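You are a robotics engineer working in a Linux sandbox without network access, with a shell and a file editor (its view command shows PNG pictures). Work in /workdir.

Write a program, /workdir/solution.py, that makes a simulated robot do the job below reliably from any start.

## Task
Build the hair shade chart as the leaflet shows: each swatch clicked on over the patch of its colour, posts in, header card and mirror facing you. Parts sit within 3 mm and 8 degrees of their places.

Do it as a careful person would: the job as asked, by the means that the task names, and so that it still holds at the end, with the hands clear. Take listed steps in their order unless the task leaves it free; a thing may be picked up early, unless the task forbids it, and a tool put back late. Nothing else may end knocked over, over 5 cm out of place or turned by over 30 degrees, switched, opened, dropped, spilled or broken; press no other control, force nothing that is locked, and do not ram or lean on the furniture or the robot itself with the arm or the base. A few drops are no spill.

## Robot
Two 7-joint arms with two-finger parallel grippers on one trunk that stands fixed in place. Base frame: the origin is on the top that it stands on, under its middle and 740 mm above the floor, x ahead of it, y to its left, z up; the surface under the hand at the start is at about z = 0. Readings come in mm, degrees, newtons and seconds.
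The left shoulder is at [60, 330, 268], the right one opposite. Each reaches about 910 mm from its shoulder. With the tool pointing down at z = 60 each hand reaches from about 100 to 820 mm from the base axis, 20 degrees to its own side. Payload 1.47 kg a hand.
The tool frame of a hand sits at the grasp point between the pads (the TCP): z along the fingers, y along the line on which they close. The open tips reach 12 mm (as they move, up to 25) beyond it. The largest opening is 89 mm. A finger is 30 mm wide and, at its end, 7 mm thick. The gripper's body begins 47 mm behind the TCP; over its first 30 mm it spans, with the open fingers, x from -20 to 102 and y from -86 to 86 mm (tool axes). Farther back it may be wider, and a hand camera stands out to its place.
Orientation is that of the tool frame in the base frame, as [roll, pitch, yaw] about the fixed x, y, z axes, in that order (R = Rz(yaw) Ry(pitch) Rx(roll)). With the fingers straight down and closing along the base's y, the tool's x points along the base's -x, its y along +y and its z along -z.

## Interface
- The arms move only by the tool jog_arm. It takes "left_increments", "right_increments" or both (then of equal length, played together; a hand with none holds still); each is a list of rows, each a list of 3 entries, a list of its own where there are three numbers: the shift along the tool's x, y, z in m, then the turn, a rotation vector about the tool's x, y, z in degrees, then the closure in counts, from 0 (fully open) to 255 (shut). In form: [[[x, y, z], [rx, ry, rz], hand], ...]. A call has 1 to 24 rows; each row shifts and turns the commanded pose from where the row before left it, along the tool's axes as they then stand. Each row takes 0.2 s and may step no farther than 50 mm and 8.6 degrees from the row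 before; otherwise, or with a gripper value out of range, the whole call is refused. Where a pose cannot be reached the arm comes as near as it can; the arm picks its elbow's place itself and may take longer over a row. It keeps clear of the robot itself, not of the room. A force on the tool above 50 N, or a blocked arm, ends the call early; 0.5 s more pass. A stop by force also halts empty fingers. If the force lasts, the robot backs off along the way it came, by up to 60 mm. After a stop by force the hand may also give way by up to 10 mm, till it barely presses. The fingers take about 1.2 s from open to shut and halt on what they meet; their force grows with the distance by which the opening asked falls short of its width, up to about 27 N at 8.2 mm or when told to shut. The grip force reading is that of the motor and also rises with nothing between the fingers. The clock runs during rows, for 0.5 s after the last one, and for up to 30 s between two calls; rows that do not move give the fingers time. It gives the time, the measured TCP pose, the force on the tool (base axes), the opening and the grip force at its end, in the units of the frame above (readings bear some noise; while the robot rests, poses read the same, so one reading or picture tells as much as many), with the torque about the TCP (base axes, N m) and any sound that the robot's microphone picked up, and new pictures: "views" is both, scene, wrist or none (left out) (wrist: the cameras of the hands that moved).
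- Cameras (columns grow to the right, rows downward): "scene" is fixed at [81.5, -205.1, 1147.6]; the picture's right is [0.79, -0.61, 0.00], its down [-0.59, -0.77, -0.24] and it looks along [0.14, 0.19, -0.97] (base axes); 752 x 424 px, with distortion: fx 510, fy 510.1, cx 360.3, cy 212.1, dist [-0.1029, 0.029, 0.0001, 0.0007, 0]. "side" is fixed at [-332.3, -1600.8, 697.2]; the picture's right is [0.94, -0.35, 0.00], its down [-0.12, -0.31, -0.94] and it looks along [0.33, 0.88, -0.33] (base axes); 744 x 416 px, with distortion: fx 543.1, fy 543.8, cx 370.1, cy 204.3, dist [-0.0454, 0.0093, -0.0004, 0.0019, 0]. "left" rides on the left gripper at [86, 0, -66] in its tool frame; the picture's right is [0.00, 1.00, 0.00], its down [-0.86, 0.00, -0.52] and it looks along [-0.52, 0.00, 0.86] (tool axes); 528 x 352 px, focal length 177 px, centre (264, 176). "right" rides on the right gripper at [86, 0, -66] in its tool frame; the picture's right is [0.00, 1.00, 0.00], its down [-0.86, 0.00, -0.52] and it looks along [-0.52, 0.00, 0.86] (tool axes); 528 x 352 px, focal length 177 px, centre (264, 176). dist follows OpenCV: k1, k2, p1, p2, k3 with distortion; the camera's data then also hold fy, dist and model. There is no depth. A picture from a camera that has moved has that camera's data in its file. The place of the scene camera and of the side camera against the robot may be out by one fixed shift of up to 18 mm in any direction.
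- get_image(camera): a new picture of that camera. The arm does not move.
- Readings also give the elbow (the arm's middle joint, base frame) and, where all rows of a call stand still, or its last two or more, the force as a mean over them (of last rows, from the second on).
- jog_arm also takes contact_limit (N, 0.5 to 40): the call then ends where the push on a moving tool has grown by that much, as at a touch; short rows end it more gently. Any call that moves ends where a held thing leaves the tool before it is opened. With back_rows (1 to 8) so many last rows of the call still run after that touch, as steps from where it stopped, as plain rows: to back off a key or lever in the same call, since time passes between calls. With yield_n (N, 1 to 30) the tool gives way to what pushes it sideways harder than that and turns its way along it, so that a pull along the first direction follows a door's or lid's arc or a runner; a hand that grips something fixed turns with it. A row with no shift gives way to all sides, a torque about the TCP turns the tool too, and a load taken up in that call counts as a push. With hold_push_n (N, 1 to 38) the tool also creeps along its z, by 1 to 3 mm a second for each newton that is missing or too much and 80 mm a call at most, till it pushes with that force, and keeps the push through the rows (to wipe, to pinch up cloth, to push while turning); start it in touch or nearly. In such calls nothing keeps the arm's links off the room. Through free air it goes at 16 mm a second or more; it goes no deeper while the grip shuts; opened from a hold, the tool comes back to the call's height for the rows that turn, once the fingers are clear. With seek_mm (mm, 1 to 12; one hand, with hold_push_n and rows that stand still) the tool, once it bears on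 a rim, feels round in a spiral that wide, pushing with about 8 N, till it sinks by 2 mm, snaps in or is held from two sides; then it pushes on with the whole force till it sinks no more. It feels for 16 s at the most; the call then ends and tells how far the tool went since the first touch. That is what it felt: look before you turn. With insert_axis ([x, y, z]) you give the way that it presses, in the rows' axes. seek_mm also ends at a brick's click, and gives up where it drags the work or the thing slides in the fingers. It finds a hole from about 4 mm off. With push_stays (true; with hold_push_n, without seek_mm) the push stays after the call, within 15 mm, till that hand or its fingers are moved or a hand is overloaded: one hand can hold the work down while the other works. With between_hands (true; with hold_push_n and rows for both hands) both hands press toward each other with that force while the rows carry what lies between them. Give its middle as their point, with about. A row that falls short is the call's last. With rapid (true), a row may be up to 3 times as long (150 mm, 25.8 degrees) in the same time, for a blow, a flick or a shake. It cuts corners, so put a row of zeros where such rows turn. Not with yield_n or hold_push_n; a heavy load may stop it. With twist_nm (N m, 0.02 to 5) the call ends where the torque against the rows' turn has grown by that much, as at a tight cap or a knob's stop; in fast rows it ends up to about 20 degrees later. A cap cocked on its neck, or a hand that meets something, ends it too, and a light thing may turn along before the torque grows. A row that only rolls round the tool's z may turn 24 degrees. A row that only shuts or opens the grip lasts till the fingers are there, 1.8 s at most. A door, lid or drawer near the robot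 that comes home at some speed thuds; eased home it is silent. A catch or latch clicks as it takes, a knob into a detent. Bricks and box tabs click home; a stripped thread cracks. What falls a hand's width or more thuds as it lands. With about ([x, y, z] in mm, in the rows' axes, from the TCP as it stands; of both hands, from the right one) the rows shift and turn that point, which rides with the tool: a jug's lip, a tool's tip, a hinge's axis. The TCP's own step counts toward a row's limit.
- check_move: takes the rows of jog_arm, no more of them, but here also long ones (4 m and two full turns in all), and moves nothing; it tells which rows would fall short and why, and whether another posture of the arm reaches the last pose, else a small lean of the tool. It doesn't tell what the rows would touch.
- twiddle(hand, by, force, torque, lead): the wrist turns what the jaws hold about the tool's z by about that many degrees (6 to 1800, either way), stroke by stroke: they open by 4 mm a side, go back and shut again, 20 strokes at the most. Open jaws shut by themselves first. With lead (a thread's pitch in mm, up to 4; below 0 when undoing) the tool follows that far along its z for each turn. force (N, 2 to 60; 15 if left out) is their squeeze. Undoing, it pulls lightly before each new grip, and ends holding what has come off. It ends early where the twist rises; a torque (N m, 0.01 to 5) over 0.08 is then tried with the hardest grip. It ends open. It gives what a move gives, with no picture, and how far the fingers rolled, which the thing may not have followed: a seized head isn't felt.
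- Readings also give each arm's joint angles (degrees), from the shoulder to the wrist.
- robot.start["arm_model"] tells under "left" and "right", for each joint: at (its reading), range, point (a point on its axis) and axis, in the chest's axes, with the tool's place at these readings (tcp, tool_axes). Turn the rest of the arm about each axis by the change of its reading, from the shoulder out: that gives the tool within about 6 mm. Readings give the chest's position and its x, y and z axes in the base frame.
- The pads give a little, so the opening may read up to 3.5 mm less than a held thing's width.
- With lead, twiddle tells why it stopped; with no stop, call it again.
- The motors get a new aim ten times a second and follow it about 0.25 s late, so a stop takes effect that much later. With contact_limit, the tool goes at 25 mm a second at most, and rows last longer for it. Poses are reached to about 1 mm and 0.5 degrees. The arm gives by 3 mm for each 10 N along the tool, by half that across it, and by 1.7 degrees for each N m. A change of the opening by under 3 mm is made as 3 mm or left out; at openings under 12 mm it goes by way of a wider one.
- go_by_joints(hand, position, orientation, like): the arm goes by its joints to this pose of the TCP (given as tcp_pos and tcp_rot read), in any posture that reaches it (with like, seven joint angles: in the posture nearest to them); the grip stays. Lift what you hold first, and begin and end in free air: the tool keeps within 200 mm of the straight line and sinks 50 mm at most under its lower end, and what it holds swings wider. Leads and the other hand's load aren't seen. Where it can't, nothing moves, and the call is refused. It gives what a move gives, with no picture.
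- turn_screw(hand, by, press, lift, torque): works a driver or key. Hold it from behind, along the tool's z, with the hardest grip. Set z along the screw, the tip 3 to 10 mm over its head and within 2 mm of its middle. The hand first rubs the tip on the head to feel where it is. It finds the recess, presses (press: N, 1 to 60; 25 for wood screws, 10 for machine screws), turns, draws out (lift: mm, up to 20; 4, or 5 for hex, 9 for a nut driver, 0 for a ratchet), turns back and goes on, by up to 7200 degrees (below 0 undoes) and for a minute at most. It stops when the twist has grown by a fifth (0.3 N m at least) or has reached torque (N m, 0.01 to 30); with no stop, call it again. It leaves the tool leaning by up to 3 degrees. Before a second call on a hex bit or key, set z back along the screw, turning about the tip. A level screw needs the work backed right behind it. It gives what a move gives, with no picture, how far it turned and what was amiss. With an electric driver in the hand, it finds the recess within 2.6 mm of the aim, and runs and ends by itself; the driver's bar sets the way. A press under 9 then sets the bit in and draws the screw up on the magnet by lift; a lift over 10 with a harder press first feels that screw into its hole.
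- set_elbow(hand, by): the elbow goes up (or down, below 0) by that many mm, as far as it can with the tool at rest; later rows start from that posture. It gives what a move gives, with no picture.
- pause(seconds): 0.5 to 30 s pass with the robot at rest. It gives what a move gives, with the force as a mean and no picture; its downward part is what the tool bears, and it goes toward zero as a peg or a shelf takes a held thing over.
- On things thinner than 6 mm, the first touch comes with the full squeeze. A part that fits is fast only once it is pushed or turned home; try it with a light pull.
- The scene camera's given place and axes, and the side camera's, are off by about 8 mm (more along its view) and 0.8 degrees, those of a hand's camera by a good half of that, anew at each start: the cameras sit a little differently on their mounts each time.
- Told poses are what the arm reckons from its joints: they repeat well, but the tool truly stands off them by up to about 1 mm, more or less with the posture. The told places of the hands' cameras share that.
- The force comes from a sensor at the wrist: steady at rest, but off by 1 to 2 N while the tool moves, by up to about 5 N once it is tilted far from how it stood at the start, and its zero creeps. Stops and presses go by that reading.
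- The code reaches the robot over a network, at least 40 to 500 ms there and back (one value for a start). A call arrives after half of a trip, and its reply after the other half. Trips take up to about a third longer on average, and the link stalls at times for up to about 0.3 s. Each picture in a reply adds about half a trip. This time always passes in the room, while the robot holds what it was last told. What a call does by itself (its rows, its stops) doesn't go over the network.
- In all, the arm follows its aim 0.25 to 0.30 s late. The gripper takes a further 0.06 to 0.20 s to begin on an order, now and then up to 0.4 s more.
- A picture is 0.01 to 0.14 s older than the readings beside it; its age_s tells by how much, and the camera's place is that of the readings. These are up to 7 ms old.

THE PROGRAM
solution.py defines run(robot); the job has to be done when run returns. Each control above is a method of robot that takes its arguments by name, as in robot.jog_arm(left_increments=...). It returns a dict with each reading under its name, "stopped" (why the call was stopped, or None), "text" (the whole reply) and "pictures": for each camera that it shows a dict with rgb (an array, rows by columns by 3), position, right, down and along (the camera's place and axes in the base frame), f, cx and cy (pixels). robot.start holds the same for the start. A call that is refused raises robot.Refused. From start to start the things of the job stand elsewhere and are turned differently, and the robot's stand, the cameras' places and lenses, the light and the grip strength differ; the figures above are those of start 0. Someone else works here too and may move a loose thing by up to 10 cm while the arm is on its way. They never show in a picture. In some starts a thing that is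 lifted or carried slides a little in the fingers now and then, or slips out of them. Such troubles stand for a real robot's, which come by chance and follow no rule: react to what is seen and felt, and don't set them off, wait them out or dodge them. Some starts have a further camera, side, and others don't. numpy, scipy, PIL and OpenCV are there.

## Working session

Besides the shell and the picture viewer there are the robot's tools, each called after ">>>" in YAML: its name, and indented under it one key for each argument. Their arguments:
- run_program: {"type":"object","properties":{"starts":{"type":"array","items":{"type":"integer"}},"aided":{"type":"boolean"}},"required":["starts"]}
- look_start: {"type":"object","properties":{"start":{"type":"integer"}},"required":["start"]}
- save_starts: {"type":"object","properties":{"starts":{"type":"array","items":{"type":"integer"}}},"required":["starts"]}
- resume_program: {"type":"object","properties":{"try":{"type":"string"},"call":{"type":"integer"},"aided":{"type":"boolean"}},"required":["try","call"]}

Start 0 reads:
clock: 0.0
left_tcp_pos: [459.6, 54.8, 223.3]
left_tcp_rot: [-180.0, 0.0, -180.0]
left_force: [0.0, 0.0, 0.0]
left_wrist_torque: [0.0, 0.0, 0.0]
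left_gripper_width: 88.8
left_grip_force: 0.1
left_joint angles: [27.4, 3.3, 7.3, 114.0, -0.4, 62.8, -145.1]
left_elbow: [117.9, 293.1, 558.1]
right_tcp_pos: [418.8, -328.0, 263.3]
right_tcp_rot: [180.0, 0.0, -179.9]
right_force: [0.0, 0.0, 0.0]
right_wrist_torque: [0.0, 0.0, 0.0]
right_gripper_width: 88.8
right_grip_force: 0.1
right_joint angles: [67.6, -42.7, -52.2, 131.3, -33.0, 80.0, -149.5]
right_elbow: [32.0, -506.9, 505.1]
chest position: [0.0, 0.1, 268.0]
chest axes: [[1.0, 0.0004, 0.0], [-0.0004, 1.0, 0.0], [0.0, 0.0, 1.0]]
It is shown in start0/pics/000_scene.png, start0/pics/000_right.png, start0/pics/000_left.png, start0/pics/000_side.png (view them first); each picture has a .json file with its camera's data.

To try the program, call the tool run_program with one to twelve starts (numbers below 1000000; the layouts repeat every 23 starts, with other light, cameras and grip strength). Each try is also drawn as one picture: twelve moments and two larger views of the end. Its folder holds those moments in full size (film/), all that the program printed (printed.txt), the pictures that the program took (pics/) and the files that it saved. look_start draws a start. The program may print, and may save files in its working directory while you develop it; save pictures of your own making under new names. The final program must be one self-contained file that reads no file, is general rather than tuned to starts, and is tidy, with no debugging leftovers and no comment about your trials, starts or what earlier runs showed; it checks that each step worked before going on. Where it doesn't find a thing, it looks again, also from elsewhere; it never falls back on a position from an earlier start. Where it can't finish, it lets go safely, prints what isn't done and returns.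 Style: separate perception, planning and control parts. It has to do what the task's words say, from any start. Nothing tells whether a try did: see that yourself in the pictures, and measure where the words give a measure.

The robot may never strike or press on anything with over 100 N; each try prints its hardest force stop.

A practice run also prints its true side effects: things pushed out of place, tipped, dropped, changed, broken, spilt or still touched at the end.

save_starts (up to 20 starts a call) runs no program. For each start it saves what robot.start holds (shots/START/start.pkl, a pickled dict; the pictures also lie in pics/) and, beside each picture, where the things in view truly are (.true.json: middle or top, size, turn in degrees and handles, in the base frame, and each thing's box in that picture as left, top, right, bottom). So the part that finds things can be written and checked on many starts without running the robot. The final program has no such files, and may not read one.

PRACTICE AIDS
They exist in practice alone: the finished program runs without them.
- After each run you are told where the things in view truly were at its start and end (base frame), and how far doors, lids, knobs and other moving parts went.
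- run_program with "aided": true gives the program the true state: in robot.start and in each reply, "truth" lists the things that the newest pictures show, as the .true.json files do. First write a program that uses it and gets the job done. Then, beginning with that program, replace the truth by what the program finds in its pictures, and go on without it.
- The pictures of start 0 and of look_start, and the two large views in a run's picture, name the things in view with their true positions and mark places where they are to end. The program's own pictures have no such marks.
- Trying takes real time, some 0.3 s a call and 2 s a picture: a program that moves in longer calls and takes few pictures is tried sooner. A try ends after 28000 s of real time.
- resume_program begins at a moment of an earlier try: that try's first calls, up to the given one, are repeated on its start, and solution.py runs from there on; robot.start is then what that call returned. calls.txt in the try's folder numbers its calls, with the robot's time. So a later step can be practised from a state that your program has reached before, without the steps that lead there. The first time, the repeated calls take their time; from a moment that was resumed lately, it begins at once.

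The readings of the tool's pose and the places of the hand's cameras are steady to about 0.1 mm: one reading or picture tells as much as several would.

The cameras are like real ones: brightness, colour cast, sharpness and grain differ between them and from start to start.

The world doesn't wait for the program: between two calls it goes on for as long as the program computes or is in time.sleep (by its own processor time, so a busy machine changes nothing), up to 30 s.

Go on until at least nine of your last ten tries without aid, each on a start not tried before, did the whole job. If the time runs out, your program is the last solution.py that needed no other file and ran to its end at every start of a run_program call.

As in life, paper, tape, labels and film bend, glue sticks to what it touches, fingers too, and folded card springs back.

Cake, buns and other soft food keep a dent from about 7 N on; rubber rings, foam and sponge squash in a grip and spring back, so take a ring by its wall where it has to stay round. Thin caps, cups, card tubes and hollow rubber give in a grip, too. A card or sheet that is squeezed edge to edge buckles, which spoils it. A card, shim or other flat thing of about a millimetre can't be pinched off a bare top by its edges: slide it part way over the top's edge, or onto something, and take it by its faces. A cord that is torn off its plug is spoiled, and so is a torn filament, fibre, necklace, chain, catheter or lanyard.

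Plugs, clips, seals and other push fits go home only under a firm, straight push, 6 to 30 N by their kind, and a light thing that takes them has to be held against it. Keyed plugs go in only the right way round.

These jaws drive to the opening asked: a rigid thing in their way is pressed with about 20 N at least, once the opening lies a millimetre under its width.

```bash
cd /workdir; ls -laR . | head -60; nproc; free -g; python3 -c "import sys,numpy,scipy,cv2,PIL; print(sys.version,numpy.__version__,scipy.__version__,cv2.__version__,PIL.__version__)"; for f in start0/pics/*.json; do echo $f; cat $f; echo; done
```

```text
.:
total 16
drwxr-xr-x  4 agent agent 4096 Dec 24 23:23 .
drwxr-xr-x 22 root  root  4096 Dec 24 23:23 ..
drwxr-xr-x  2 agent agent 4096 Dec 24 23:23 pics
drwxr-xr-x  3 agent agent 4096 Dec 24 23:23 start0

./pics:
total 8
drwxr-xr-x 2 agent agent 4096 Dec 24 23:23 .
drwxr-xr-x 4 agent agent 4096 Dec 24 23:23 ..

./start0:
total 12
drwxr-xr-x 3 agent agent 4096 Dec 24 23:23 .
drwxr-xr-x 4 agent agent 4096 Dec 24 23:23 ..
drwxr-xr-x 2 agent agent 4096 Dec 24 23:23 pics

./start0/pics:
total 1348
drwxr-xr-x 2 agent agent   4096 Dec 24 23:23 .
drwxr-xr-x 3 agent agent   4096 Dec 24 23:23 ..
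-rw-r--r-- 1 agent agent    193 Jan  1  1970 000_left.json
-rw-r--r-- 1 agent agent 237288 Jan  1  1970 000_left.png
-rw-r--r-- 1 agent agent    194 Jan  1  1970 000_right.json
-rw-r--r-- 1 agent agent 273078 Jan  1  1970 000_right.png
-rw-r--r-- 1 agent agent    272 Jan  1  1970 000_scene.json
-rw-r--r-- 1 agent agent 456351 Jan  1  1970 000_scene.png
-rw-r--r-- 1 agent agent    276 Jan  1  1970 000_side.json
-rw-r--r-- 1 agent agent 384617 Jan  1  1970 000_side.png
2
               total        used        free      shared  buff/cache   available
Mem:               3           0           3           0           0           3
Swap:              0           0           0
3.13.15 (main, Aug  5 2026, 12:25:43) [GCC 15.3.0] 2.3.5 1.16.1 4.12.0 12.3.0
start0/pics/000_left.json
{"position": [372.5, 54.6, 289.7], "right": [-0.0004, 1.0, -0.0005], "down": [0.8568, 0.0006, 0.5157], "along": [0.5157, -0.0002, -0.8568], "f": 177.1, "cx": 264.0, "cy": 176.0, "age_s": 0.042}
start0/pics/000_right.json
{"position": [333.1, -327.4, 329.4], "right": [-0.0012, 1.0, -0.0004], "down": [0.8568, 0.0012, 0.5156], "along": [0.5156, 0.0002, -0.8568], "f": 177.1, "cx": 264.0, "cy": 176.0, "age_s": 0.042}
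start0/pics/000_scene.json
{"position": [81.5, -205.1, 1147.6], "right": [0.7936, -0.6084, 0.0], "down": [-0.591, -0.7709, -0.2374], "along": [0.1445, 0.1884, -0.9714], "f": 510.0, "cx": 360.3, "cy": 212.1, "fy": 510.1, "dist": [-0.1029, 0.029, 0.0001, 0.0007, 0], "model": "radial", "age_s": 0.054}
start0/pics/000_side.json
{"position": [-332.3, -1600.8, 697.2], "right": [0.938, -0.3465, 0.0], "down": [-0.1154, -0.3124, -0.9429], "along": [0.3267, 0.8845, -0.3331], "f": 543.1, "cx": 370.1, "cy": 204.3, "fy": 543.8, "dist": [-0.0454, 0.0093, -0.0004, 0.0019, 0], "model": "radial", "age_s": 0.044}
```

View /workdir/start0/pics/000_scene.png

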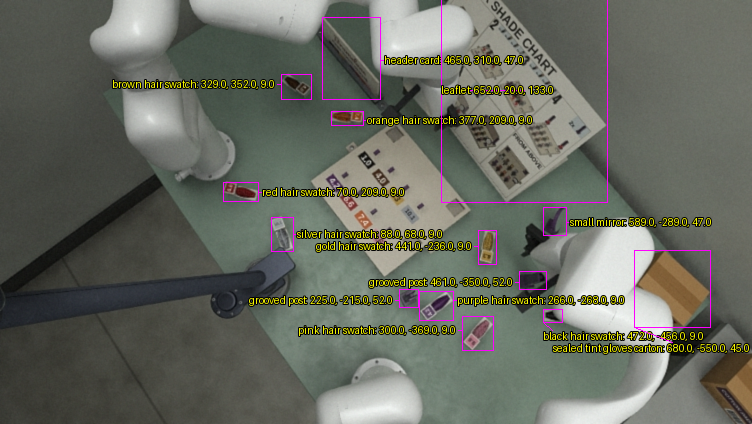

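View /workdir/start0/pics/000_right.png

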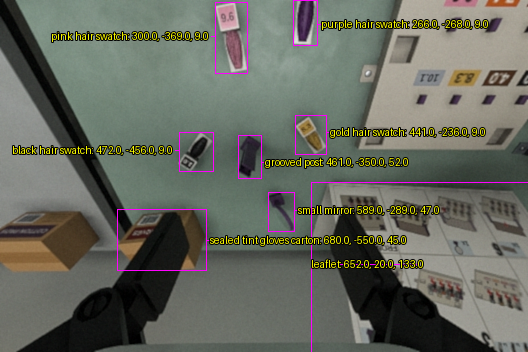

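View /workdir/start0/pics/000_left.png

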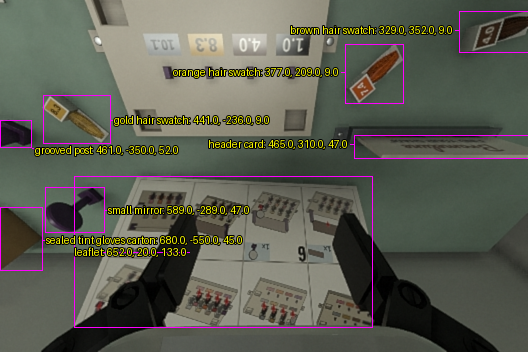

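View /workdir/start0/pics/000_side.png

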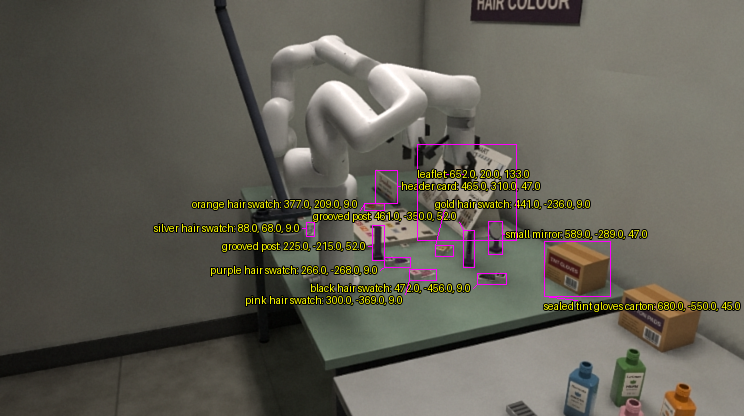

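>>> save_starts:
  starts: [0,1,2,3,4,5,6,7,8,9,10,11]

```text
shots/0: start.pkl, pics/000_scene.true.json, pics/000_right.true.json, pics/000_left.true.json, pics/000_side.true.json
shots/1: start.pkl, pics/000_scene.true.json, pics/000_right.true.json, pics/000_left.true.json, pics/000_side.true.json
shots/2: start.pkl, pics/000_scene.true.json, pics/000_right.true.json, pics/000_left.true.json, pics/000_side.true.json
shots/3: start.pkl, pics/000_scene.true.json, pics/000_right.true.json, pics/000_left.true.json, pics/000_side.true.json
shots/4: start.pkl, pics/000_scene.true.json, pics/000_right.true.json, pics/000_left.true.json, pics/000_side.true.json
shots/5: start.pkl, pics/000_scene.true.json, pics/000_right.true.json, pics/000_left.true.json, pics/000_side.true.json
shots/6: start.pkl, pics/000_scene.true.json, pics/000_right.true.json, pics/000_left.true.json, pics/000_side.true.json
shots/7: start.pkl, pics/000_scene.true.json, pics/000_right.true.json, pics/000_left.true.json, pics/000_side.true.json
shots/8: start.pkl, pics/000_scene.true.json, pics/000_right.true.json, pics/000_left.true.json, pics/000_side.true.json
shots/9: start.pkl, pics/000_scene.true.json, pics/000_right.true.json, pics/000_left.true.json, pics/000_side.true.json
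shots/10: start.pkl, pics/000_scene.true.json, pics/000_right.true.json, pics/000_left.true.json, pics/000_side.true.json
shots/11: start.pkl, pics/000_scene.true.json, pics/000_right.true.json, pics/000_left.true.json, pics/000_side.true.json
```

```bash
cd /workdir; ls -R shots/0; cat shots/0/pics/000_scene.true.json; echo; python3 -c "
import pickle,pprint
d=pickle.load(open('shots/0/start.pkl','rb'))
for k,v in d.items():
    if k=='pictures':
        for c,p in v.items(): print(c,{a:(b.shape if a=='rgb' else b) for a,b in p.items()})
    else: print(k,repr(v))
"
```

```text
shots/0:
pics
start.pkl

shots/0/pics:
000_left.json
000_left.png
000_left.true.json
000_right.json
000_right.png
000_right.true.json
000_scene.json
000_scene.png
000_scene.true.json
000_side.json
000_side.png
000_side.true.json
{"time_s": 0.0, "things": [{"name": "grooved post", "centre": [225.0, -215.0, 52.0], "size": [30.0, 30.0, 104.0], "yaw": -11.0, "tilt": 0, "foot_top_z": [0.0, 104.0], "box": [399, 289, 418, 307]}, {"name": "grooved post", "centre": [461.0, -350.0, 52.0], "size": [30.0, 30.0, 104.0], "yaw": -124.0, "tilt": 0, "foot_top_z": [0.0, 104.0], "box": [519, 271, 546, 289]}, {"name": "header card", "centre": [465.0, 310.0, 47.0], "size": [216.0, 5.0, 85.0], "yaw": -90.0, "tilt": 0, "foot_top_z": [4.0, 89.0], "box": [322, 17, 380, 99]}, {"name": "small mirror", "centre": [589.0, -289.0, 47.0], "size": [58.0, 41.0, 94.0], "yaw": 21.0, "tilt": 0, "foot_top_z": [0.0, 94.0], "box": [543, 207, 566, 235]}, {"name": "black hair swatch", "centre": [472.0, -456.0, 9.0], "size": [26.0, 75.0, 18.0], "yaw": -130.0, "tilt": 0, "foot_top_z": [0.0, 18.0], "box": [543, 309, 562, 322]}, {"name": "brown hair swatch", "centre": [329.0, 352.0, 9.0], "size": [26.0, 75.0, 18.0], "yaw": -166.0, "tilt":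 0, "foot_top_z": [0.0, 18.0], "box": [281, 74, 311, 99]}, {"name": "gold hair swatch", "centre": [441.0, -236.0, 9.0], "size": [26.0, 75.0, 18.0], "yaw": 128.0, "tilt": 0, "foot_top_z": [0.0, 18.0], "box": [478, 230, 496, 264]}, {"name": "silver hair swatch", "centre": [88.0, 68.0, 9.0], "size": [26.0, 75.0, 18.0], "yaw": -16.0, "tilt": 0, "foot_top_z": [0.0, 18.0], "box": [271, 217, 293, 251]}, {"name": "purple hair swatch", "centre": [266.0, -268.0, 9.0], "size": [26.0, 75.0, 18.0], "yaw": 89.0, "tilt": 0, "foot_top_z": [0.0, 18.0], "box": [419, 291, 453, 320]}, {"name": "red hair swatch", "centre": [70.0, 209.0, 9.0], "size": [26.0, 75.0, 18.0], "yaw": 39.0, "tilt": 0, "foot_top_z": [0.0, 18.0], "box": [223, 182, 258, 201]}, {"name": "orange hair swatch", "centre": [377.0, 209.0, 9.0], "size": [26.0, 75.0, 18.0], "yaw": -136.0, "tilt": 0, "foot_top_z": [0.0, 18.0], "box": [331, 111, 363, 125]}, {"name": "pink hair swatch", "centre": [300.0, -369.0, 9.0], "size": [26.0, 75.0, 18.0], "yaw": 99.0, "tilt": 0, "foot_top_z": [0.0, 18.0], "box": [462, 316, 493, 350]}, {"name": "leaflet", "centre": [652.0, 20.0, 133.0], "size": [420.0, 193.0, 265.0], "yaw": -93.0, "tilt": 0, "foot_top_z": [0.0, 265.0], "box": [441, -20, 607, 202]}, {"name": "sealed tint gloves carton", "centre": [680.0, -550.0, 45.0], "size": [130.0, 100.0, 90.0], "yaw": -82.0, "tilt": 0, "foot_top_z": [0.0, 90.0], "box": [634, 250, 710, 327]}]}
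stopped None
text 'clock: 0.0\nleft_tcp_pos: [459.6, 54.8, 223.3]\nleft_tcp_rot: [-180.0, 0.0, -180.0]\nleft_force: [0.0, 0.0, 0.0]\nleft_wrist_torque: [0.0, 0.0, 0.0]\nleft_gripper_width: 88.8\nleft_grip_force: 0.1\nleft_joint angles: [27.4, 3.3, 7.3, 114.0, -0.4, 62.8, -145.1]\nleft_elbow: [117.9, 293.1, 558.1]\nright_tcp_pos: [418.8, -328.0, 263.3]\nright_tcp_rot: [180.0, 0.0, -179.9]\nright_force: [0.0, 0.0, 0.0]\nright_wrist_torque: [0.0, 0.0, 0.0]\nright_gripper_width: 88.8\nright_grip_force: 0.1\nright_joint angles: [67.6, -42.7, -52.2, 131.3, -33.0, 80.0, -149.5]\nright_elbow: [32.0, -506.9, 505.1]\nchest position: [0.0, 0.1, 268.0]\nchest axes: [[1.0, 0.0004, 0.0], [-0.0004, 1.0, 0.0], [0.0, 0.0, 1.0]]'
clock 0.0
left_tcp_pos [459.6, 54.8, 223.3]
left_tcp_rot [-180.0, 0.0, -180.0]
left_force [0.0, 0.0, 0.0]
left_wrist_torque [0.0, 0.0, 0.0]
left_gripper_width 88.8
left_grip_force 0.1
left_joint angles [27.4, 3.3, 7.3, 114.0, -0.4, 62.8, -145.1]
left_elbow [117.9, 293.1, 558.1]
right_tcp_pos [418.8, -328.0, 263.3]
right_tcp_rot [180.0, 0.0, -179.9]
right_force [0.0, 0.0, 0.0]
right_wrist_torque [0.0, 0.0, 0.0]
right_gripper_width 88.8
right_grip_force 0.1
right_joint angles [67.6, -42.7, -52.2, 131.3, -33.0, 80.0, -149.5]
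right_elbow [32.0, -506.9, 505.1]
chest position [0.0, 0.1, 268.0]
chest axes [[1.0, 0.0004, 0.0], [-0.0004, 1.0, 0.0], [0.0, 0.0, 1.0]]
scene {'position': array([  81.5, -205.1, 1147.6]), 'right': array([ 0.7936, -0.6084,  0.    ]), 'down': array([-0.591 , -0.7709, -0.2374]), 'along': array([ 0.1445,  0.1884, -0.9714]), 'f': 510.0, 'cx': 360.3, 'cy': 212.1, 'fy': 510.1, 'dist': array([-1.029e-01,  2.900e-02,  1.000e-04,  7.000e-04,  0.000e+00]), 'model': 'radial', 'age_s': 0.054, 'rgb': (424, 752, 3)}
right {'position': array([ 333.1, -327.4,  329.4]), 'right': array([-1.2e-03,  1.0e+00, -4.0e-04]), 'down': array([0.8568, 0.0012, 0.5156]), 'along': array([ 5.156e-01,  2.000e-04, -8.568e-01]), 'f': 177.1, 'cx': 264.0, 'cy': 176.0, 'age_s': 0.042, 'rgb': (352, 528, 3)}
left {'position': array([372.5,  54.6, 289.7]), 'right': array([-4.e-04,  1.e+00, -5.e-04]), 'down': array([8.568e-01, 6.000e-04, 5.157e-01]), 'along': array([ 5.157e-01, -2.000e-04, -8.568e-01]), 'f': 177.1, 'cx': 264.0, 'cy': 176.0, 'age_s': 0.042, 'rgb': (352, 528, 3)}
side {'position': array([ -332.3, -1600.8,   697.2]), 'right': array([ 0.938 , -0.3465,  0.    ]), 'down': array([-0.1154, -0.3124, -0.9429]), 'along': array([ 0.3267,  0.8845, -0.3331]), 'f': 543.1, 'cx': 370.1, 'cy': 204.3, 'fy': 543.8, 'dist': array([-0.0454,  0.0093, -0.0004,  0.0019,  0.    ]), 'model': 'radial', 'age_s': 0.044, 'rgb': (416, 744, 3)}
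arm_model {'left': {'at': [27.4, 3.26, 7.32, 113.96, -0.44, 62.77, -145.07], 'range': [[-175.0, 175.0], [-116.0, 118.0], [-175.0, 175.0], [-3.0, 181.0], [-175.0, 175.0], [-95.0, 178.0], [-175.0, 175.0]], 'point': [[60.0, 330.0, 0.0], [60.0, 330.0, 0.0], [74.8, 322.3, 292.6], [117.9, 292.5, 289.6], [397.1, 98.3, 202.0], [397.1, 98.3, 202.0], [459.4, 54.8, 105.0]], 'axis': [[0.0, 0.0, -1.0], [0.4603, 0.8878, 0.0], [-0.0506, 0.0262, -0.9984], [0.5694, 0.822, -0.0073], [-0.7293, 0.5092, 0.457], [0.5723, 0.82, -0.0004], [-0.0003, 0.0007, 1.0]], 'slides': [False, False, False, False, False, False, False], 'tcp': [459.5, 54.7, -44.8], 'tool_axes': [[-1.0, -0.0003, -0.0003], [-0.0003, 1.0, -0.0007], [0.0003, -0.0007, -1.0]]}, 'right': {'at': [67.56, -42.66, -52.17, 131.32, -32.96, 80.01, -149.53], 'range': [[-175.0, 175.0], [-116.0, 118.0], [-175.0, 175.0], [-3.0, 181.0], [-175.0, 175.0], [-95.0, 178.0], [-175.0, 175.0]], 'point': [[60.0, -330.0, 0.0], [60.0, -330.0, 0.0], [-15.8, -513.5, 215.5], [31.6, -507.5, 237.3], [353.2, -366.7, 242.0], [353.2, -366.7, 242.0], [418.7, -328.1, 145.0]], 'axis': [[0.0, 0.0, 1.0], [-0.9243, 0.3817, 0.0], [-0.2587, -0.6264, 0.7354], [-0.3452, 0.7709, 0.5352], [0.8483, 0.5003, -0.1734], [-0.5081, 0.8613, -0.0006], [0.0003, -0.0005, -1.0]], 'slides': [False, False, False, False, False, False, False], 'tcp': [418.8, -328.2, -4.8], 'tool_axes': [[-1.0, -0.0011, -0.0003], [-0.0011, 1.0, -0.0005], [0.0003, -0.0005, -1.0]]}}
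```

>>> save_starts:
  starts: [12,13,14,15,16,17,18,19,20,21,22,23,24]

```text
shots/12: start.pkl, pics/000_scene.true.json, pics/000_right.true.json, pics/000_left.true.json, pics/000_side.true.json
shots/13: start.pkl, pics/000_scene.true.json, pics/000_right.true.json, pics/000_left.true.json, pics/000_side.true.json
shots/14: start.pkl, pics/000_scene.true.json, pics/000_right.true.json, pics/000_left.true.json, pics/000_side.true.json
shots/15: start.pkl, pics/000_scene.true.json, pics/000_right.true.json, pics/000_left.true.json, pics/000_side.true.json
shots/16: start.pkl, pics/000_scene.true.json, pics/000_right.true.json, pics/000_left.true.json, pics/000_side.true.json
shots/17: start.pkl, pics/000_scene.true.json, pics/000_right.true.json, pics/000_left.true.json, pics/000_side.true.json
shots/18: start.pkl, pics/000_scene.true.json, pics/000_right.true.json, pics/000_left.true.json, pics/000_side.true.json
shots/19: start.pkl, pics/000_scene.true.json, pics/000_right.true.json, pics/000_left.true.json, pics/000_side.true.json
shots/20: start.pkl, pics/000_scene.true.json, pics/000_right.true.json, pics/000_left.true.json, pics/000_side.true.json
shots/21: start.pkl, pics/000_scene.true.json, pics/000_right.true.json, pics/000_left.true.json, pics/000_side.true.json
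shots/22: start.pkl, pics/000_scene.true.json, pics/000_right.true.json, pics/000_left.true.json, pics/000_side.true.json
shots/23: start.pkl, pics/000_scene.true.json, pics/000_right.true.json, pics/000_left.true.json, pics/000_side.true.json
shots/24: start.pkl, pics/000_scene.true.json, pics/000_right.true.json, pics/000_left.true.json, pics/000_side.true.json
```

```bash
cd /workdir; mkdir -p dev v; cat > dev/sheet.py <<'E'
import sys,cv2,numpy as np
def sheet(files,out,cols=2,scale=1.0):
    ims=[]
    for f in files:
        im=cv2.imread(f) if isinstance(f,str) else f
        if scale!=1: im=cv2.resize(im,None,fx=scale,fy=scale,interpolation=cv2.INTER_CUBIC if scale>1 else cv2.INTER_AREA)
        if isinstance(f,str): cv2.putText(im,f[-32:],(3,12),0,0.4,(0,255,255),1)
        ims.append(im)
    h=max(i.shape[0] for i in ims); w=max(i.shape[1] for i in ims)
    rows=(len(ims)+cols-1)//cols
    S=np.zeros((rows*h,cols*w,3),np.uint8)
    for k,im in enumerate(ims):
        S[k//cols*h:k//cols*h+im.shape[0],k%cols*w:k%cols*w+im.shape[1]]=im
    cv2.imwrite(out,S)
if __name__=='__main__':
    sheet(sys.argv[4:],sys.argv[1],int(sys.argv[2]),float(sys.argv[3]))
E
python3 dev/sheet.py v/a.png 2 1 shots/{0,1,2,3,4,5}/pics/000_scene.png
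python3 dev/sheet.py v/b.png 2 1 shots/{6,7,8,9,10,11}/pics/000_scene.png
python3 dev/sheet.py v/c.png 1 2.5 shots/0/pics/000_left.png
python3 - <<'E'
import json,pickle,glob
for s in range(25):
    d=pickle.load(open(f'shots/{s}/start.pkl','rb'))
    th={}
    for f in glob.glob(f'shots/{s}/pics/*.true.json'):
        for t in json.load(open(f))['things']:
            th[(t['name'],tuple(t['centre']))]=t
    print(s,d['left_tcp_pos'],d['right_tcp_pos'],list(d['pictures']),d['chest position'],d['pictures']['scene']['position'])
    for k,t in sorted(th.items()): print('    ',t['name'],t['centre'],t['size'],t['yaw'],t['tilt'] or '')
    if s>3: break
E
```

```text
0 [459.6, 54.8, 223.3] [418.8, -328.0, 263.3] ['scene', 'right', 'left', 'side'] [0.0, 0.1, 268.0] [  81.5 -205.1 1147.6]
     black hair swatch [472.0, -456.0, 9.0] [26.0, 75.0, 18.0] -130.0 
     brown hair swatch [329.0, 352.0, 9.0] [26.0, 75.0, 18.0] -166.0 
     gold hair swatch [441.0, -236.0, 9.0] [26.0, 75.0, 18.0] 128.0 
     grooved post [225.0, -215.0, 52.0] [30.0, 30.0, 104.0] -11.0 
     grooved post [461.0, -350.0, 52.0] [30.0, 30.0, 104.0] -124.0 
     header card [465.0, 310.0, 47.0] [216.0, 5.0, 85.0] -90.0 
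     leaflet [652.0, 20.0, 133.0] [420.0, 193.0, 265.0] -93.0 
     orange hair swatch [377.0, 209.0, 9.0] [26.0, 75.0, 18.0] -136.0 
     pink hair swatch [300.0, -369.0, 9.0] [26.0, 75.0, 18.0] 99.0 
     purple hair swatch [266.0, -268.0, 9.0] [26.0, 75.0, 18.0] 89.0 
     red hair swatch [70.0, 209.0, 9.0] [26.0, 75.0, 18.0] 39.0 
     sealed tint gloves carton [680.0, -550.0, 45.0] [130.0, 100.0, 90.0] -82.0 
     silver hair swatch [88.0, 68.0, 9.0] [26.0, 75.0, 18.0] -16.0 
     small mirror [589.0, -289.0, 47.0] [58.0, 41.0, 94.0] 21.0 
1 [462.8, -11.2, 275.3] [442.2, -463.8, 258.4] ['scene', 'right', 'left', 'side'] [0.1, 0.1, 268.1] [ 659.7 -328.4 1424.6]
     black hair swatch [398.0, -237.0, 9.0] [26.0, 75.0, 18.0] -144.0 
     brown hair swatch [151.0, 162.0, 9.0] [26.0, 75.0, 18.0] 20.0 
     gold hair swatch [396.0, -559.0, 9.0] [26.0, 75.0, 18.0] 97.0 
     grooved post [398.0, -362.0, 52.0] [30.0, 30.0, 104.0] -40.0 
     grooved post [488.0, -67.0, 52.0] [30.0, 30.0, 104.0] -31.0 
     header card [465.0, 310.0, 47.0] [216.0, 5.0, 85.0] -90.0 
     leaflet [646.0, -108.0, 133.0] [420.0, 193.0, 265.0] -89.0 
     orange hair swatch [138.0, -60.0, 9.0] [26.0, 75.0, 18.0] -124.0 
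     pink hair swatch [155.0, -273.0, 9.0] [26.0, 75.0, 18.0] -101.0 
     purple hair swatch [142.0, -176.0, 9.0] [26.0, 75.0, 18.0] -10.0 
     red hair swatch [402.0, 365.0, 9.0] [26.0, 75.0, 18.0] 22.0 
     sealed tint gloves carton [680.0, -550.0, 45.0] [130.0, 100.0, 90.0] -82.0 
     silver hair swatch [387.0, 208.0, 9.0] [26.0, 75.0, 18.0] 53.0 
     small mirror [278.0, -234.0, 47.0] [58.0, 41.0, 94.0] -146.0 
2 [455.6, 403.9, 249.4] [386.6, -58.5, 317.0] ['scene', 'right', 'left', 'side'] [-0.1, -0.0, 268.1] [ 228.7   64.5 1133.3]
     black hair swatch [33.0, 203.0, 9.0] [26.0, 75.0, 18.0] 116.0 
     brown hair swatch [575.0, 385.0, 9.0] [26.0, 75.0, 18.0] 18.0 
     gold hair swatch [10.0, -209.0, 9.0] [26.0, 75.0, 18.0] -61.0 
     grooved post [308.0, -223.0, 52.0] [30.0, 30.0, 104.0] -92.0 
     grooved post [313.0, -41.0, 52.0] [30.0, 30.0, 104.0] 36.0 
     header card [689.0, 315.0, 47.0] [216.0, 5.0, 85.0] -135.0 
     leaflet [615.0, -1.0, 133.0] [420.0, 193.0, 265.0] -134.0 
     orange hair swatch [380.0, 440.0, 9.0] [26.0, 75.0, 18.0] 63.0 
     pink hair swatch [214.0, -178.0, 9.0] [26.0, 75.0, 18.0] -163.0 
     purple hair swatch [245.0, 322.0, 9.0] [26.0, 75.0, 18.0] 154.0 
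     red hair swatch [580.0, 480.0, 9.0] [26.0, 75.0, 18.0] 65.0 
     silver hair swatch [475.0, 445.0, 9.0] [26.0, 75.0, 18.0] 13.0 
     small mirror [91.0, -92.0, 47.0] [58.0, 41.0, 94.0] -168.0 
3 [540.2, 17.9, 287.0] [437.4, -361.8, 258.0] ['scene', 'right', 'left', 'side'] [-0.2, 0.0, 268.0] [  40.4  -97.9 1127.4]
     black hair swatch [92.0, -83.0, 9.0] [26.0, 75.0, 18.0] -19.0 
     brown hair swatch [159.0, 423.0, 9.0] [26.0, 75.0, 18.0] -7.0 
     gold hair swatch [454.0, -192.0, 9.0] [26.0, 75.0, 18.0] 158.0 
     grooved post [345.0, -356.0, 52.0] [30.0, 30.0, 104.0] -127.0 
     grooved post [392.0, -246.0, 52.0] [30.0, 30.0, 104.0] 14.0 
     header card [415.0, 310.0, 47.0] [216.0, 5.0, 85.0] -90.0 
     leaflet [615.0, -3.0, 133.0] [420.0, 193.0, 265.0] -90.0 
     orange hair swatch [311.0, 292.0, 9.0] [26.0, 75.0, 18.0] -34.0 
     pink hair swatch [246.0, -410.0, 9.0] [26.0, 75.0, 18.0] 110.0 
     purple hair swatch [406.0, -439.0, 9.0] [26.0, 75.0, 18.0] 127.0 
     red hair swatch [170.0, 246.0, 9.0] [26.0, 75.0, 18.0] 104.0 
     sealed tint gloves carton [630.0, -550.0, 45.0] [130.0, 100.0, 90.0] -82.0 
     silver hair swatch [474.0, 91.0, 9.0] [26.0, 75.0, 18.0] 12.0 
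     small mirror [273.0, -279.0, 47.0] [58.0, 41.0, 94.0] 145.0 
4 [374.7, 113.3, 330.5] [470.9, -340.8, 276.1] ['scene', 'right', 'left', 'side'] [0.0, -0.0, 268.1] [ -15.8 -129.5 1143. ]
     black hair swatch [411.0, -69.0, 9.0] [26.0, 75.0, 18.0] 84.0 
     brown hair swatch [259.0, 300.0, 9.0] [26.0, 75.0, 18.0] -67.0 
     gold hair swatch [262.0, -122.0, 9.0] [26.0, 75.0, 18.0] -25.0 
     grooved post [164.0, -80.0, 52.0] [30.0, 30.0, 104.0] -96.0 
     grooved post [350.0, -339.0, 52.0] [30.0, 30.0, 104.0] -164.0 
     header card [465.0, 410.0, 47.0] [216.0, 5.0, 85.0] -90.0 
     leaflet [650.0, -15.0, 133.0] [420.0, 193.0, 265.0] -94.0 
     orange hair swatch [189.0, 525.0, 9.0] [26.0, 75.0, 18.0] 172.0 
     pink hair swatch [466.0, -219.0, 9.0] [26.0, 75.0, 18.0] -86.0 
     purple hair swatch [349.0, -175.0, 9.0] [26.0, 75.0, 18.0] 77.0 
     red hair swatch [142.0, 230.0, 9.0] [26.0, 75.0, 18.0] 125.0 
     sealed tint gloves carton [680.0, -450.0, 45.0] [130.0, 100.0, 90.0] -82.0 
     silver hair swatch [588.0, 337.0, 9.0] [26.0, 75.0, 18.0] 127.0 
     small mirror [541.0, -390.0, 47.0] [58.0, 41.0, 94.0] -162.0 
```

View /workdir/v/a.png

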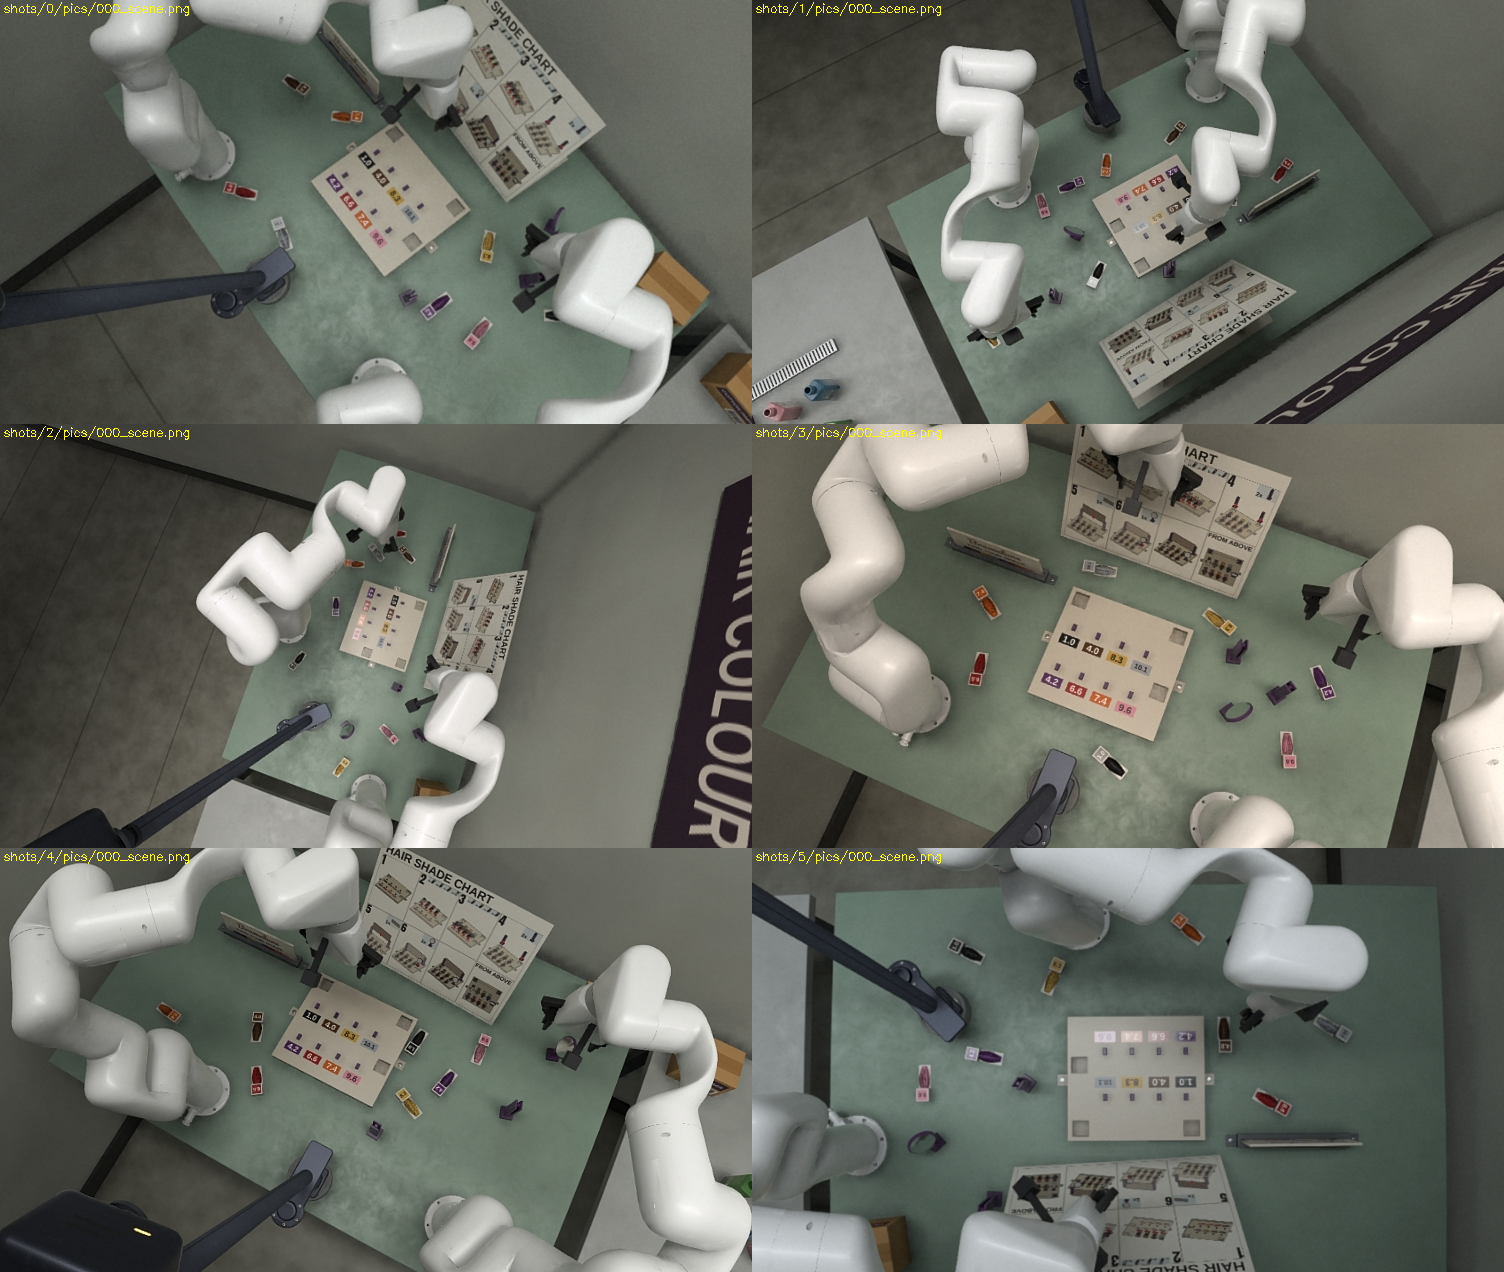

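View /workdir/v/c.png

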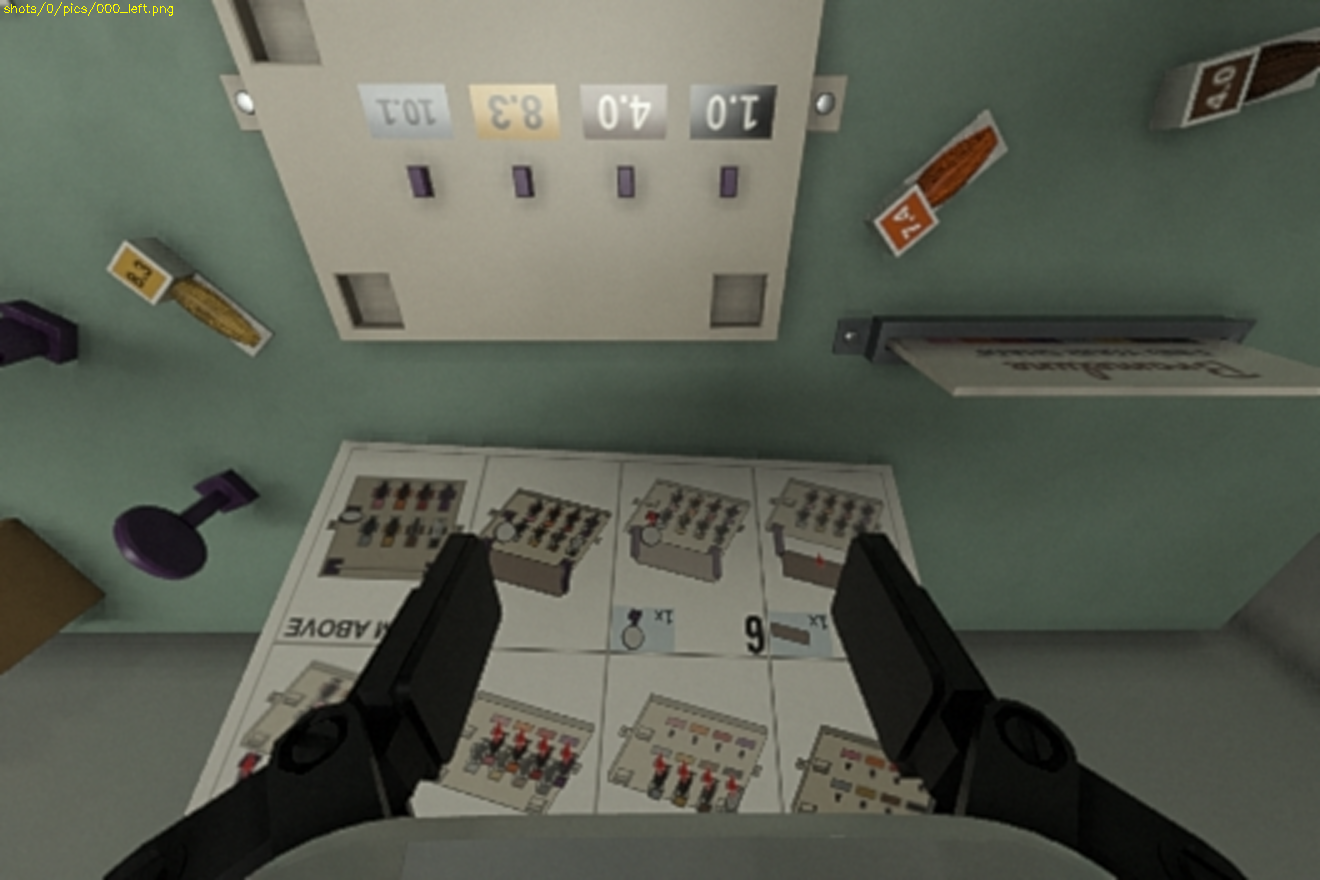

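```bash
cd /workdir; python3 dev/sheet.py v/a.png 3 0.8 shots/{6,7,8,9,10,11,12,13,14}/pics/000_scene.png
python3 dev/sheet.py v/b.png 3 0.8 shots/{15,16,17,18,19,20,21,22,23}/pics/000_scene.png
python3 - <<'E'
import json,pickle,glob
for s in range(25):
    d=pickle.load(open(f'shots/{s}/start.pkl','rb'))
    th={}
    for f in glob.glob(f'shots/{s}/pics/*.true.json'):
        for t in json.load(open(f))['things']:
            th[(t['name'],tuple(t['centre']))]=t
    print(s,d['left_tcp_pos'],d['right_tcp_pos'],d['left_tcp_rot'][2],d['right_tcp_rot'][2],'side' in d['pictures'],d['pictures']['scene']['position'],len(th))
    print('   ',' | '.join(f"{t['name'].split()[0][:4]} {t['centre'][0]:.0f},{t['centre'][1]:.0f},{t['yaw']:.0f}" for k,t in sorted(th.items())))
E
```

```text
0 [459.6, 54.8, 223.3] [418.8, -328.0, 263.3] -180.0 -179.9 True [  81.5 -205.1 1147.6] 14
    blac 472,-456,-130 | brow 329,352,-166 | gold 441,-236,128 | groo 225,-215,-11 | groo 461,-350,-124 | head 465,310,-90 | leaf 652,20,-93 | oran 377,209,-136 | pink 300,-369,99 | purp 266,-268,89 | red 70,209,39 | seal 680,-550,-82 | silv 88,68,-16 | smal 589,-289,21
1 [462.8, -11.2, 275.3] [442.2, -463.8, 258.4] -179.9 180.0 True [ 659.7 -328.4 1424.6] 14
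    blac 398,-237,-144 | brow 151,162,20 | gold 396,-559,97 | groo 398,-362,-40 | groo 488,-67,-31 | head 465,310,-90 | leaf 646,-108,-89 | oran 138,-60,-124 | pink 155,-273,-101 | purp 142,-176,-10 | red 402,365,22 | seal 680,-550,-82 | silv 387,208,53 | smal 278,-234,-146
2 [455.6, 403.9, 249.4] [386.6, -58.5, 317.0] -179.9 -180.0 True [ 228.7   64.5 1133.3] 13
    blac 33,203,116 | brow 575,385,18 | gold 10,-209,-61 | groo 308,-223,-92 | groo 313,-41,36 | head 689,315,-135 | leaf 615,-1,-134 | oran 380,440,63 | pink 214,-178,-163 | purp 245,322,154 | red 580,480,65 | silv 475,445,13 | smal 91,-92,-168
3 [540.2, 17.9, 287.0] [437.4, -361.8, 258.0] 180.0 -179.9 True [  40.4  -97.9 1127.4] 14
    blac 92,-83,-19 | brow 159,423,-7 | gold 454,-192,158 | groo 345,-356,-127 | groo 392,-246,14 | head 415,310,-90 | leaf 615,-3,-90 | oran 311,292,-34 | pink 246,-410,110 | purp 406,-439,127 | red 170,246,104 | seal 630,-550,-82 | silv 474,91,12 | smal 273,-279,145
4 [374.7, 113.3, 330.5] [470.9, -340.8, 276.1] -180.0 -179.9 True [ -15.8 -129.5 1143. ] 14
    blac 411,-69,84 | brow 259,300,-67 | gold 262,-122,-25 | groo 164,-80,-96 | groo 350,-339,-164 | head 465,410,-90 | leaf 650,-15,-94 | oran 189,525,172 | pink 466,-219,-86 | purp 349,-175,77 | red 142,230,125 | seal 680,-450,-82 | silv 588,337,127 | smal 541,-390,-162
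5 [430.4, 415.9, 253.0] [460.0, -46.6, 264.1] -180.0 180.0 True [ 347.1  157.7 1130.2] 13
    blac -62,119,108 | brow 438,369,-135 | gold 105,207,21 | groo 222,14,-79 | groo 341,-201,-49 | head 689,315,-135 | leaf 536,-33,-132 | oran 234,474,95 | pink 68,-137,-134 | purp 120,-7,124 | red 603,338,-74 | silv 588,536,-77 | smal 168,-206,87
6 [389.7, 39.5, 291.2] [348.0, -371.3, 330.7] -180.0 180.0 True [ 446.3  -58.1 1140.9] 13
    blac 260,-441,39 | brow 573,213,130 | gold 363,-384,-23 | groo 194,-347,166 | groo 249,-194,-80 | head 465,310,-90 | leaf 665,-92,-89 | oran 132,167,-98 | pink 380,-299,109 | purp 567,-401,26 | red 385,444,165 | silv 165,336,12 | smal 406,-481,-171
7 [461.9, -28.8, 257.5] [421.5, -483.0, 259.7] 180.0 -180.0 True [ 233.    18.3 1223.2] 14
    blac 338,-501,-116 | brow 510,238,-104 | gold 518,-507,-122 | groo 263,-445,97 | groo 428,-325,96 | head 415,310,-90 | leaf 545,-46,-103 | oran 96,-80,-51 | pink 603,-337,100 | purp 228,-235,-92 | red 14,132,107 | seal 630,-550,-82 | silv 225,195,-169 | smal 259,-348,-160
8 [351.9, 171.6, 343.1] [442.1, -136.3, 254.0] 180.0 180.0 True [-83.3  11.5 764. ] 14
    blac 465,-235,13 | brow 397,327,148 | gold 645,-253,-126 | groo 95,-94,-135 | groo 158,-15,43 | head 465,410,-90 | leaf 651,35,-92 | oran 605,323,75 | pink 211,-337,85 | purp 360,-220,169 | red 356,414,-64 | seal 680,-450,-82 | silv 233,385,35 | smal 483,-120,165
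9 [454.0, 88.9, 246.5] [405.8, -222.7, 286.5] -180.0 180.0 True [ 447.7  175.1 1104.9] 14
    blac 116,109,169 | brow 294,405,-29 | gold 270,-77,-66 | groo 217,-306,-143 | groo 480,-218,-173 | head 415,460,-90 | leaf 582,37,-97 | oran 331,574,155 | pink 121,-154,6 | purp 333,-151,97 | red 202,319,-142 | seal 630,-400,-82 | silv 182,488,-153 | smal 380,-314,-38
10 [387.0, 59.4, 328.0] [454.1, -373.4, 305.4] -180.0 -179.9 True [-87.7   8.5 760.3] 14
    blac 150,-142,-13 | brow 373,298,63 | gold 69,-224,-27 | groo 258,-303,36 | groo 452,-371,-144 | head 465,360,-90 | leaf 657,54,-89 | oran 431,445,7 | pink 502,-82,-174 | purp 264,-400,-10 | red 376,422,-12 | seal 680,-500,-82 | silv 275,216,-110 | smal 434,-268,-144
11 [67.7, 730.1, 262.9] [389.8, 37.4, 352.1] -180.0 180.0 True [-212.6  410.9 1428.4] 13
    blac 174,-191,-166 | brow 86,458,171 | gold 134,109,138 | groo 168,-6,134 | groo 472,11,-27 | head 465,510,-90 | leaf 615,225,-92 | oran 361,584,-174 | pink 267,-22,35 | purp 432,-185,-106 | red 89,589,-79 | silv 278,500,-122 | smal 543,-89,-39
12 [334.9, 203.0, 345.8] [387.4, -57.0, 309.9] 179.9 -179.9 True [-7.0000e-01  7.4300e+01  1.1377e+03] 12
    blac 20,-117,22 | brow 227,390,133 | gold 300,-100,-179 | groo 346,-276,27 | groo 381,-136,-80 | head 415,460,-90 | leaf 593,164,-84 | oran 32,214,120 | pink 327,-387,-77 | purp 437,-270,-49 | red 206,593,68 | smal 243,-230,134
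13 [451.7, 273.4, 258.8] [380.4, -93.0, 310.2] -180.0 -179.9 True [-105.5  105.1 1078.2] 12
    blac 255,-235,-159 | brow 318,324,-26 | gold 143,36,-149 | groo 164,-337,-141 | groo 381,-255,40 | head 465,410,-90 | leaf 652,8,-87 | oran 98,167,-74 | pink 389,-345,-13 | purp 337,-127,79 | red 273,539,-101 | smal 531,-269,170
14 [489.7, -6.0, 286.6] [415.5, -414.2, 264.3] -180.0 179.9 True [ 410.5  -91.6 1143.8] 14
    blac 328,-123,-60 | brow 120,150,9 | gold 348,-444,27 | groo 438,-173,16 | groo 479,-119,-180 | head 465,410,-90 | leaf 641,26,-83 | oran 311,415,-29 | pink 377,-246,-77 | purp 145,-84,-7 | red 154,248,-136 | seal 680,-450,-82 | silv 283,492,-82 | smal 390,-345,117
15 [350.4, 173.7, 349.7] [406.9, -221.1, 260.0] -180.0 180.0 True [  73.  -139.1 1065.6] 14
    blac 152,90,-28 | brow 596,414,160 | gold 461,-219,-178 | groo 297,-165,-39 | groo 457,-98,63 | head 465,410,-90 | leaf 652,102,-92 | oran 506,127,-8 | pink 432,-319,-74 | purp 591,-175,47 | red 210,319,-15 | seal 680,-450,-82 | silv 403,394,-13 | smal 150,-55,176
16 [385.8, 65.8, 308.4] [414.8, -336.6, 289.5] -180.0 179.9 True [ 266.5  130.2 1220. ] 14
    blac 502,-392,142 | brow 342,211,-47 | gold 278,-242,146 | groo 326,-479,-11 | groo 358,-185,-48 | head 465,310,-90 | leaf 596,-66,-94 | oran 246,199,102 | pink 130,-90,-118 | purp 536,-535,55 | red 258,458,137 | seal 680,-550,-82 | silv 367,309,-30 | smal 385,-400,-41
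17 [458.6, 59.4, 248.5] [422.5, -326.7, 277.6] -180.0 -179.9 True [ 373.1  122.3 1142.7] 14
    blac 66,-178,130 | brow 390,192,146 | gold 311,-256,-171 | groo 215,-436,5 | groo 458,-463,-31 | head 465,310,-90 | leaf 627,-40,-81 | oran 603,266,-119 | pink 300,-378,-35 | purp 167,-307,104 | red 558,374,-96 | seal 680,-550,-82 | silv 307,307,-29 | smal 174,-183,142
18 [427.7, 177.1, 287.5] [414.7, -205.2, 294.5] -179.9 180.0 True [  39.1  -64.5 1143.4] 14
    blac 158,-24,31 | brow 541,395,-139 | gold 317,-151,-64 | groo 250,-235,179 | groo 496,-107,-108 | head 465,410,-90 | leaf 651,-30,-93 | oran 362,495,145 | pink 401,-311,75 | purp 473,-224,-116 | red 548,534,78 | seal 680,-450,-82 | silv 233,300,176 | smal 176,-365,83
19 [462.9, 7.3, 321.1] [406.4, -496.3, 257.2] 180.0 179.9 True [ 325.   160.9 1456.2] 14
    blac 63,-176,-115 | brow 630,249,178 | gold 286,-223,-31 | groo 196,-427,-42 | groo 503,-158,0 | head 465,310,-90 | leaf 648,-51,-91 | oran 134,120,-67 | pink 365,-294,38 | purp 579,-384,-16 | red 391,366,-142 | seal 680,-550,-82 | silv 335,210,2 | smal 354,-494,-90
20 [385.8, -68.2, 347.3] [379.3, -516.5, 318.0] -180.0 180.0 True [ 409.6 -162.3 1487.9] 14
    blac 312,-289,82 | brow 531,248,141 | gold 434,-472,-4 | groo 300,-222,-161 | groo 529,-381,113 | head 365,310,-90 | leaf 517,-91,-102 | oran 436,196,-145 | pink 77,-218,171 | purp 47,-91,-4 | red 59,165,-71 | seal 580,-550,-82 | silv 240,351,-53 | smal 205,-181,67
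21 [357.0, 161.7, 342.9] [432.7, -164.1, 246.9] -179.9 -180.0 True [  13.3   64.4 1129.6] 14
    blac 305,-343,-46 | brow 356,279,-125 | gold 273,-114,171 | groo 200,-148,117 | groo 550,-313,-77 | head 465,410,-90 | leaf 668,75,-90 | oran 325,361,-65 | pink 193,-259,54 | purp 356,-124,167 | red 105,210,6 | seal 680,-450,-82 | silv 372,471,68 | smal 474,-121,7
22 [447.9, 114.7, 280.7] [401.3, -230.9, 269.8] 179.8 -179.9 True [ 336.7  205.9 1130.5] 14
    blac 115,-58,15 | brow 235,581,168 | gold 423,-78,161 | groo 290,-192,18 | groo 411,-159,143 | head 415,460,-90 | leaf 591,32,-94 | oran 559,369,73 | pink 117,-187,67 | purp 241,-89,-10 | red 334,346,80 | seal 630,-400,-82 | silv 229,345,113 | smal 401,-320,-38
23 [457.5, 67.1, 267.9] [415.5, -335.3, 303.8] 180.0 179.9 True [ 573.3   29.3 1103.9] 14
    blac 472,-456,-130 | brow 329,352,-166 | gold 441,-236,128 | groo 225,-215,-11 | groo 461,-350,-124 | head 465,310,-90 | leaf 652,20,-93 | oran 377,209,-136 | pink 300,-370,99 | purp 265,-268,89 | red 70,209,39 | seal 680,-550,-82 | silv 88,68,-16 | smal 589,-289,21
24 [389.6, -39.8, 324.2] [345.0, -308.8, 342.0] -179.9 -179.9 True [  88.5 -260.5 1114.3] 13
    blac 398,-237,-144 | brow 151,162,20 | gold 396,-559,97 | groo 398,-362,-40 | groo 488,-67,-31 | head 465,310,-90 | leaf 646,-108,-89 | oran 138,-60,-124 | pink 155,-273,-101 | purp 142,-176,-10 | red 402,365,22 | silv 387,208,53 | smal 278,-234,-146
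```

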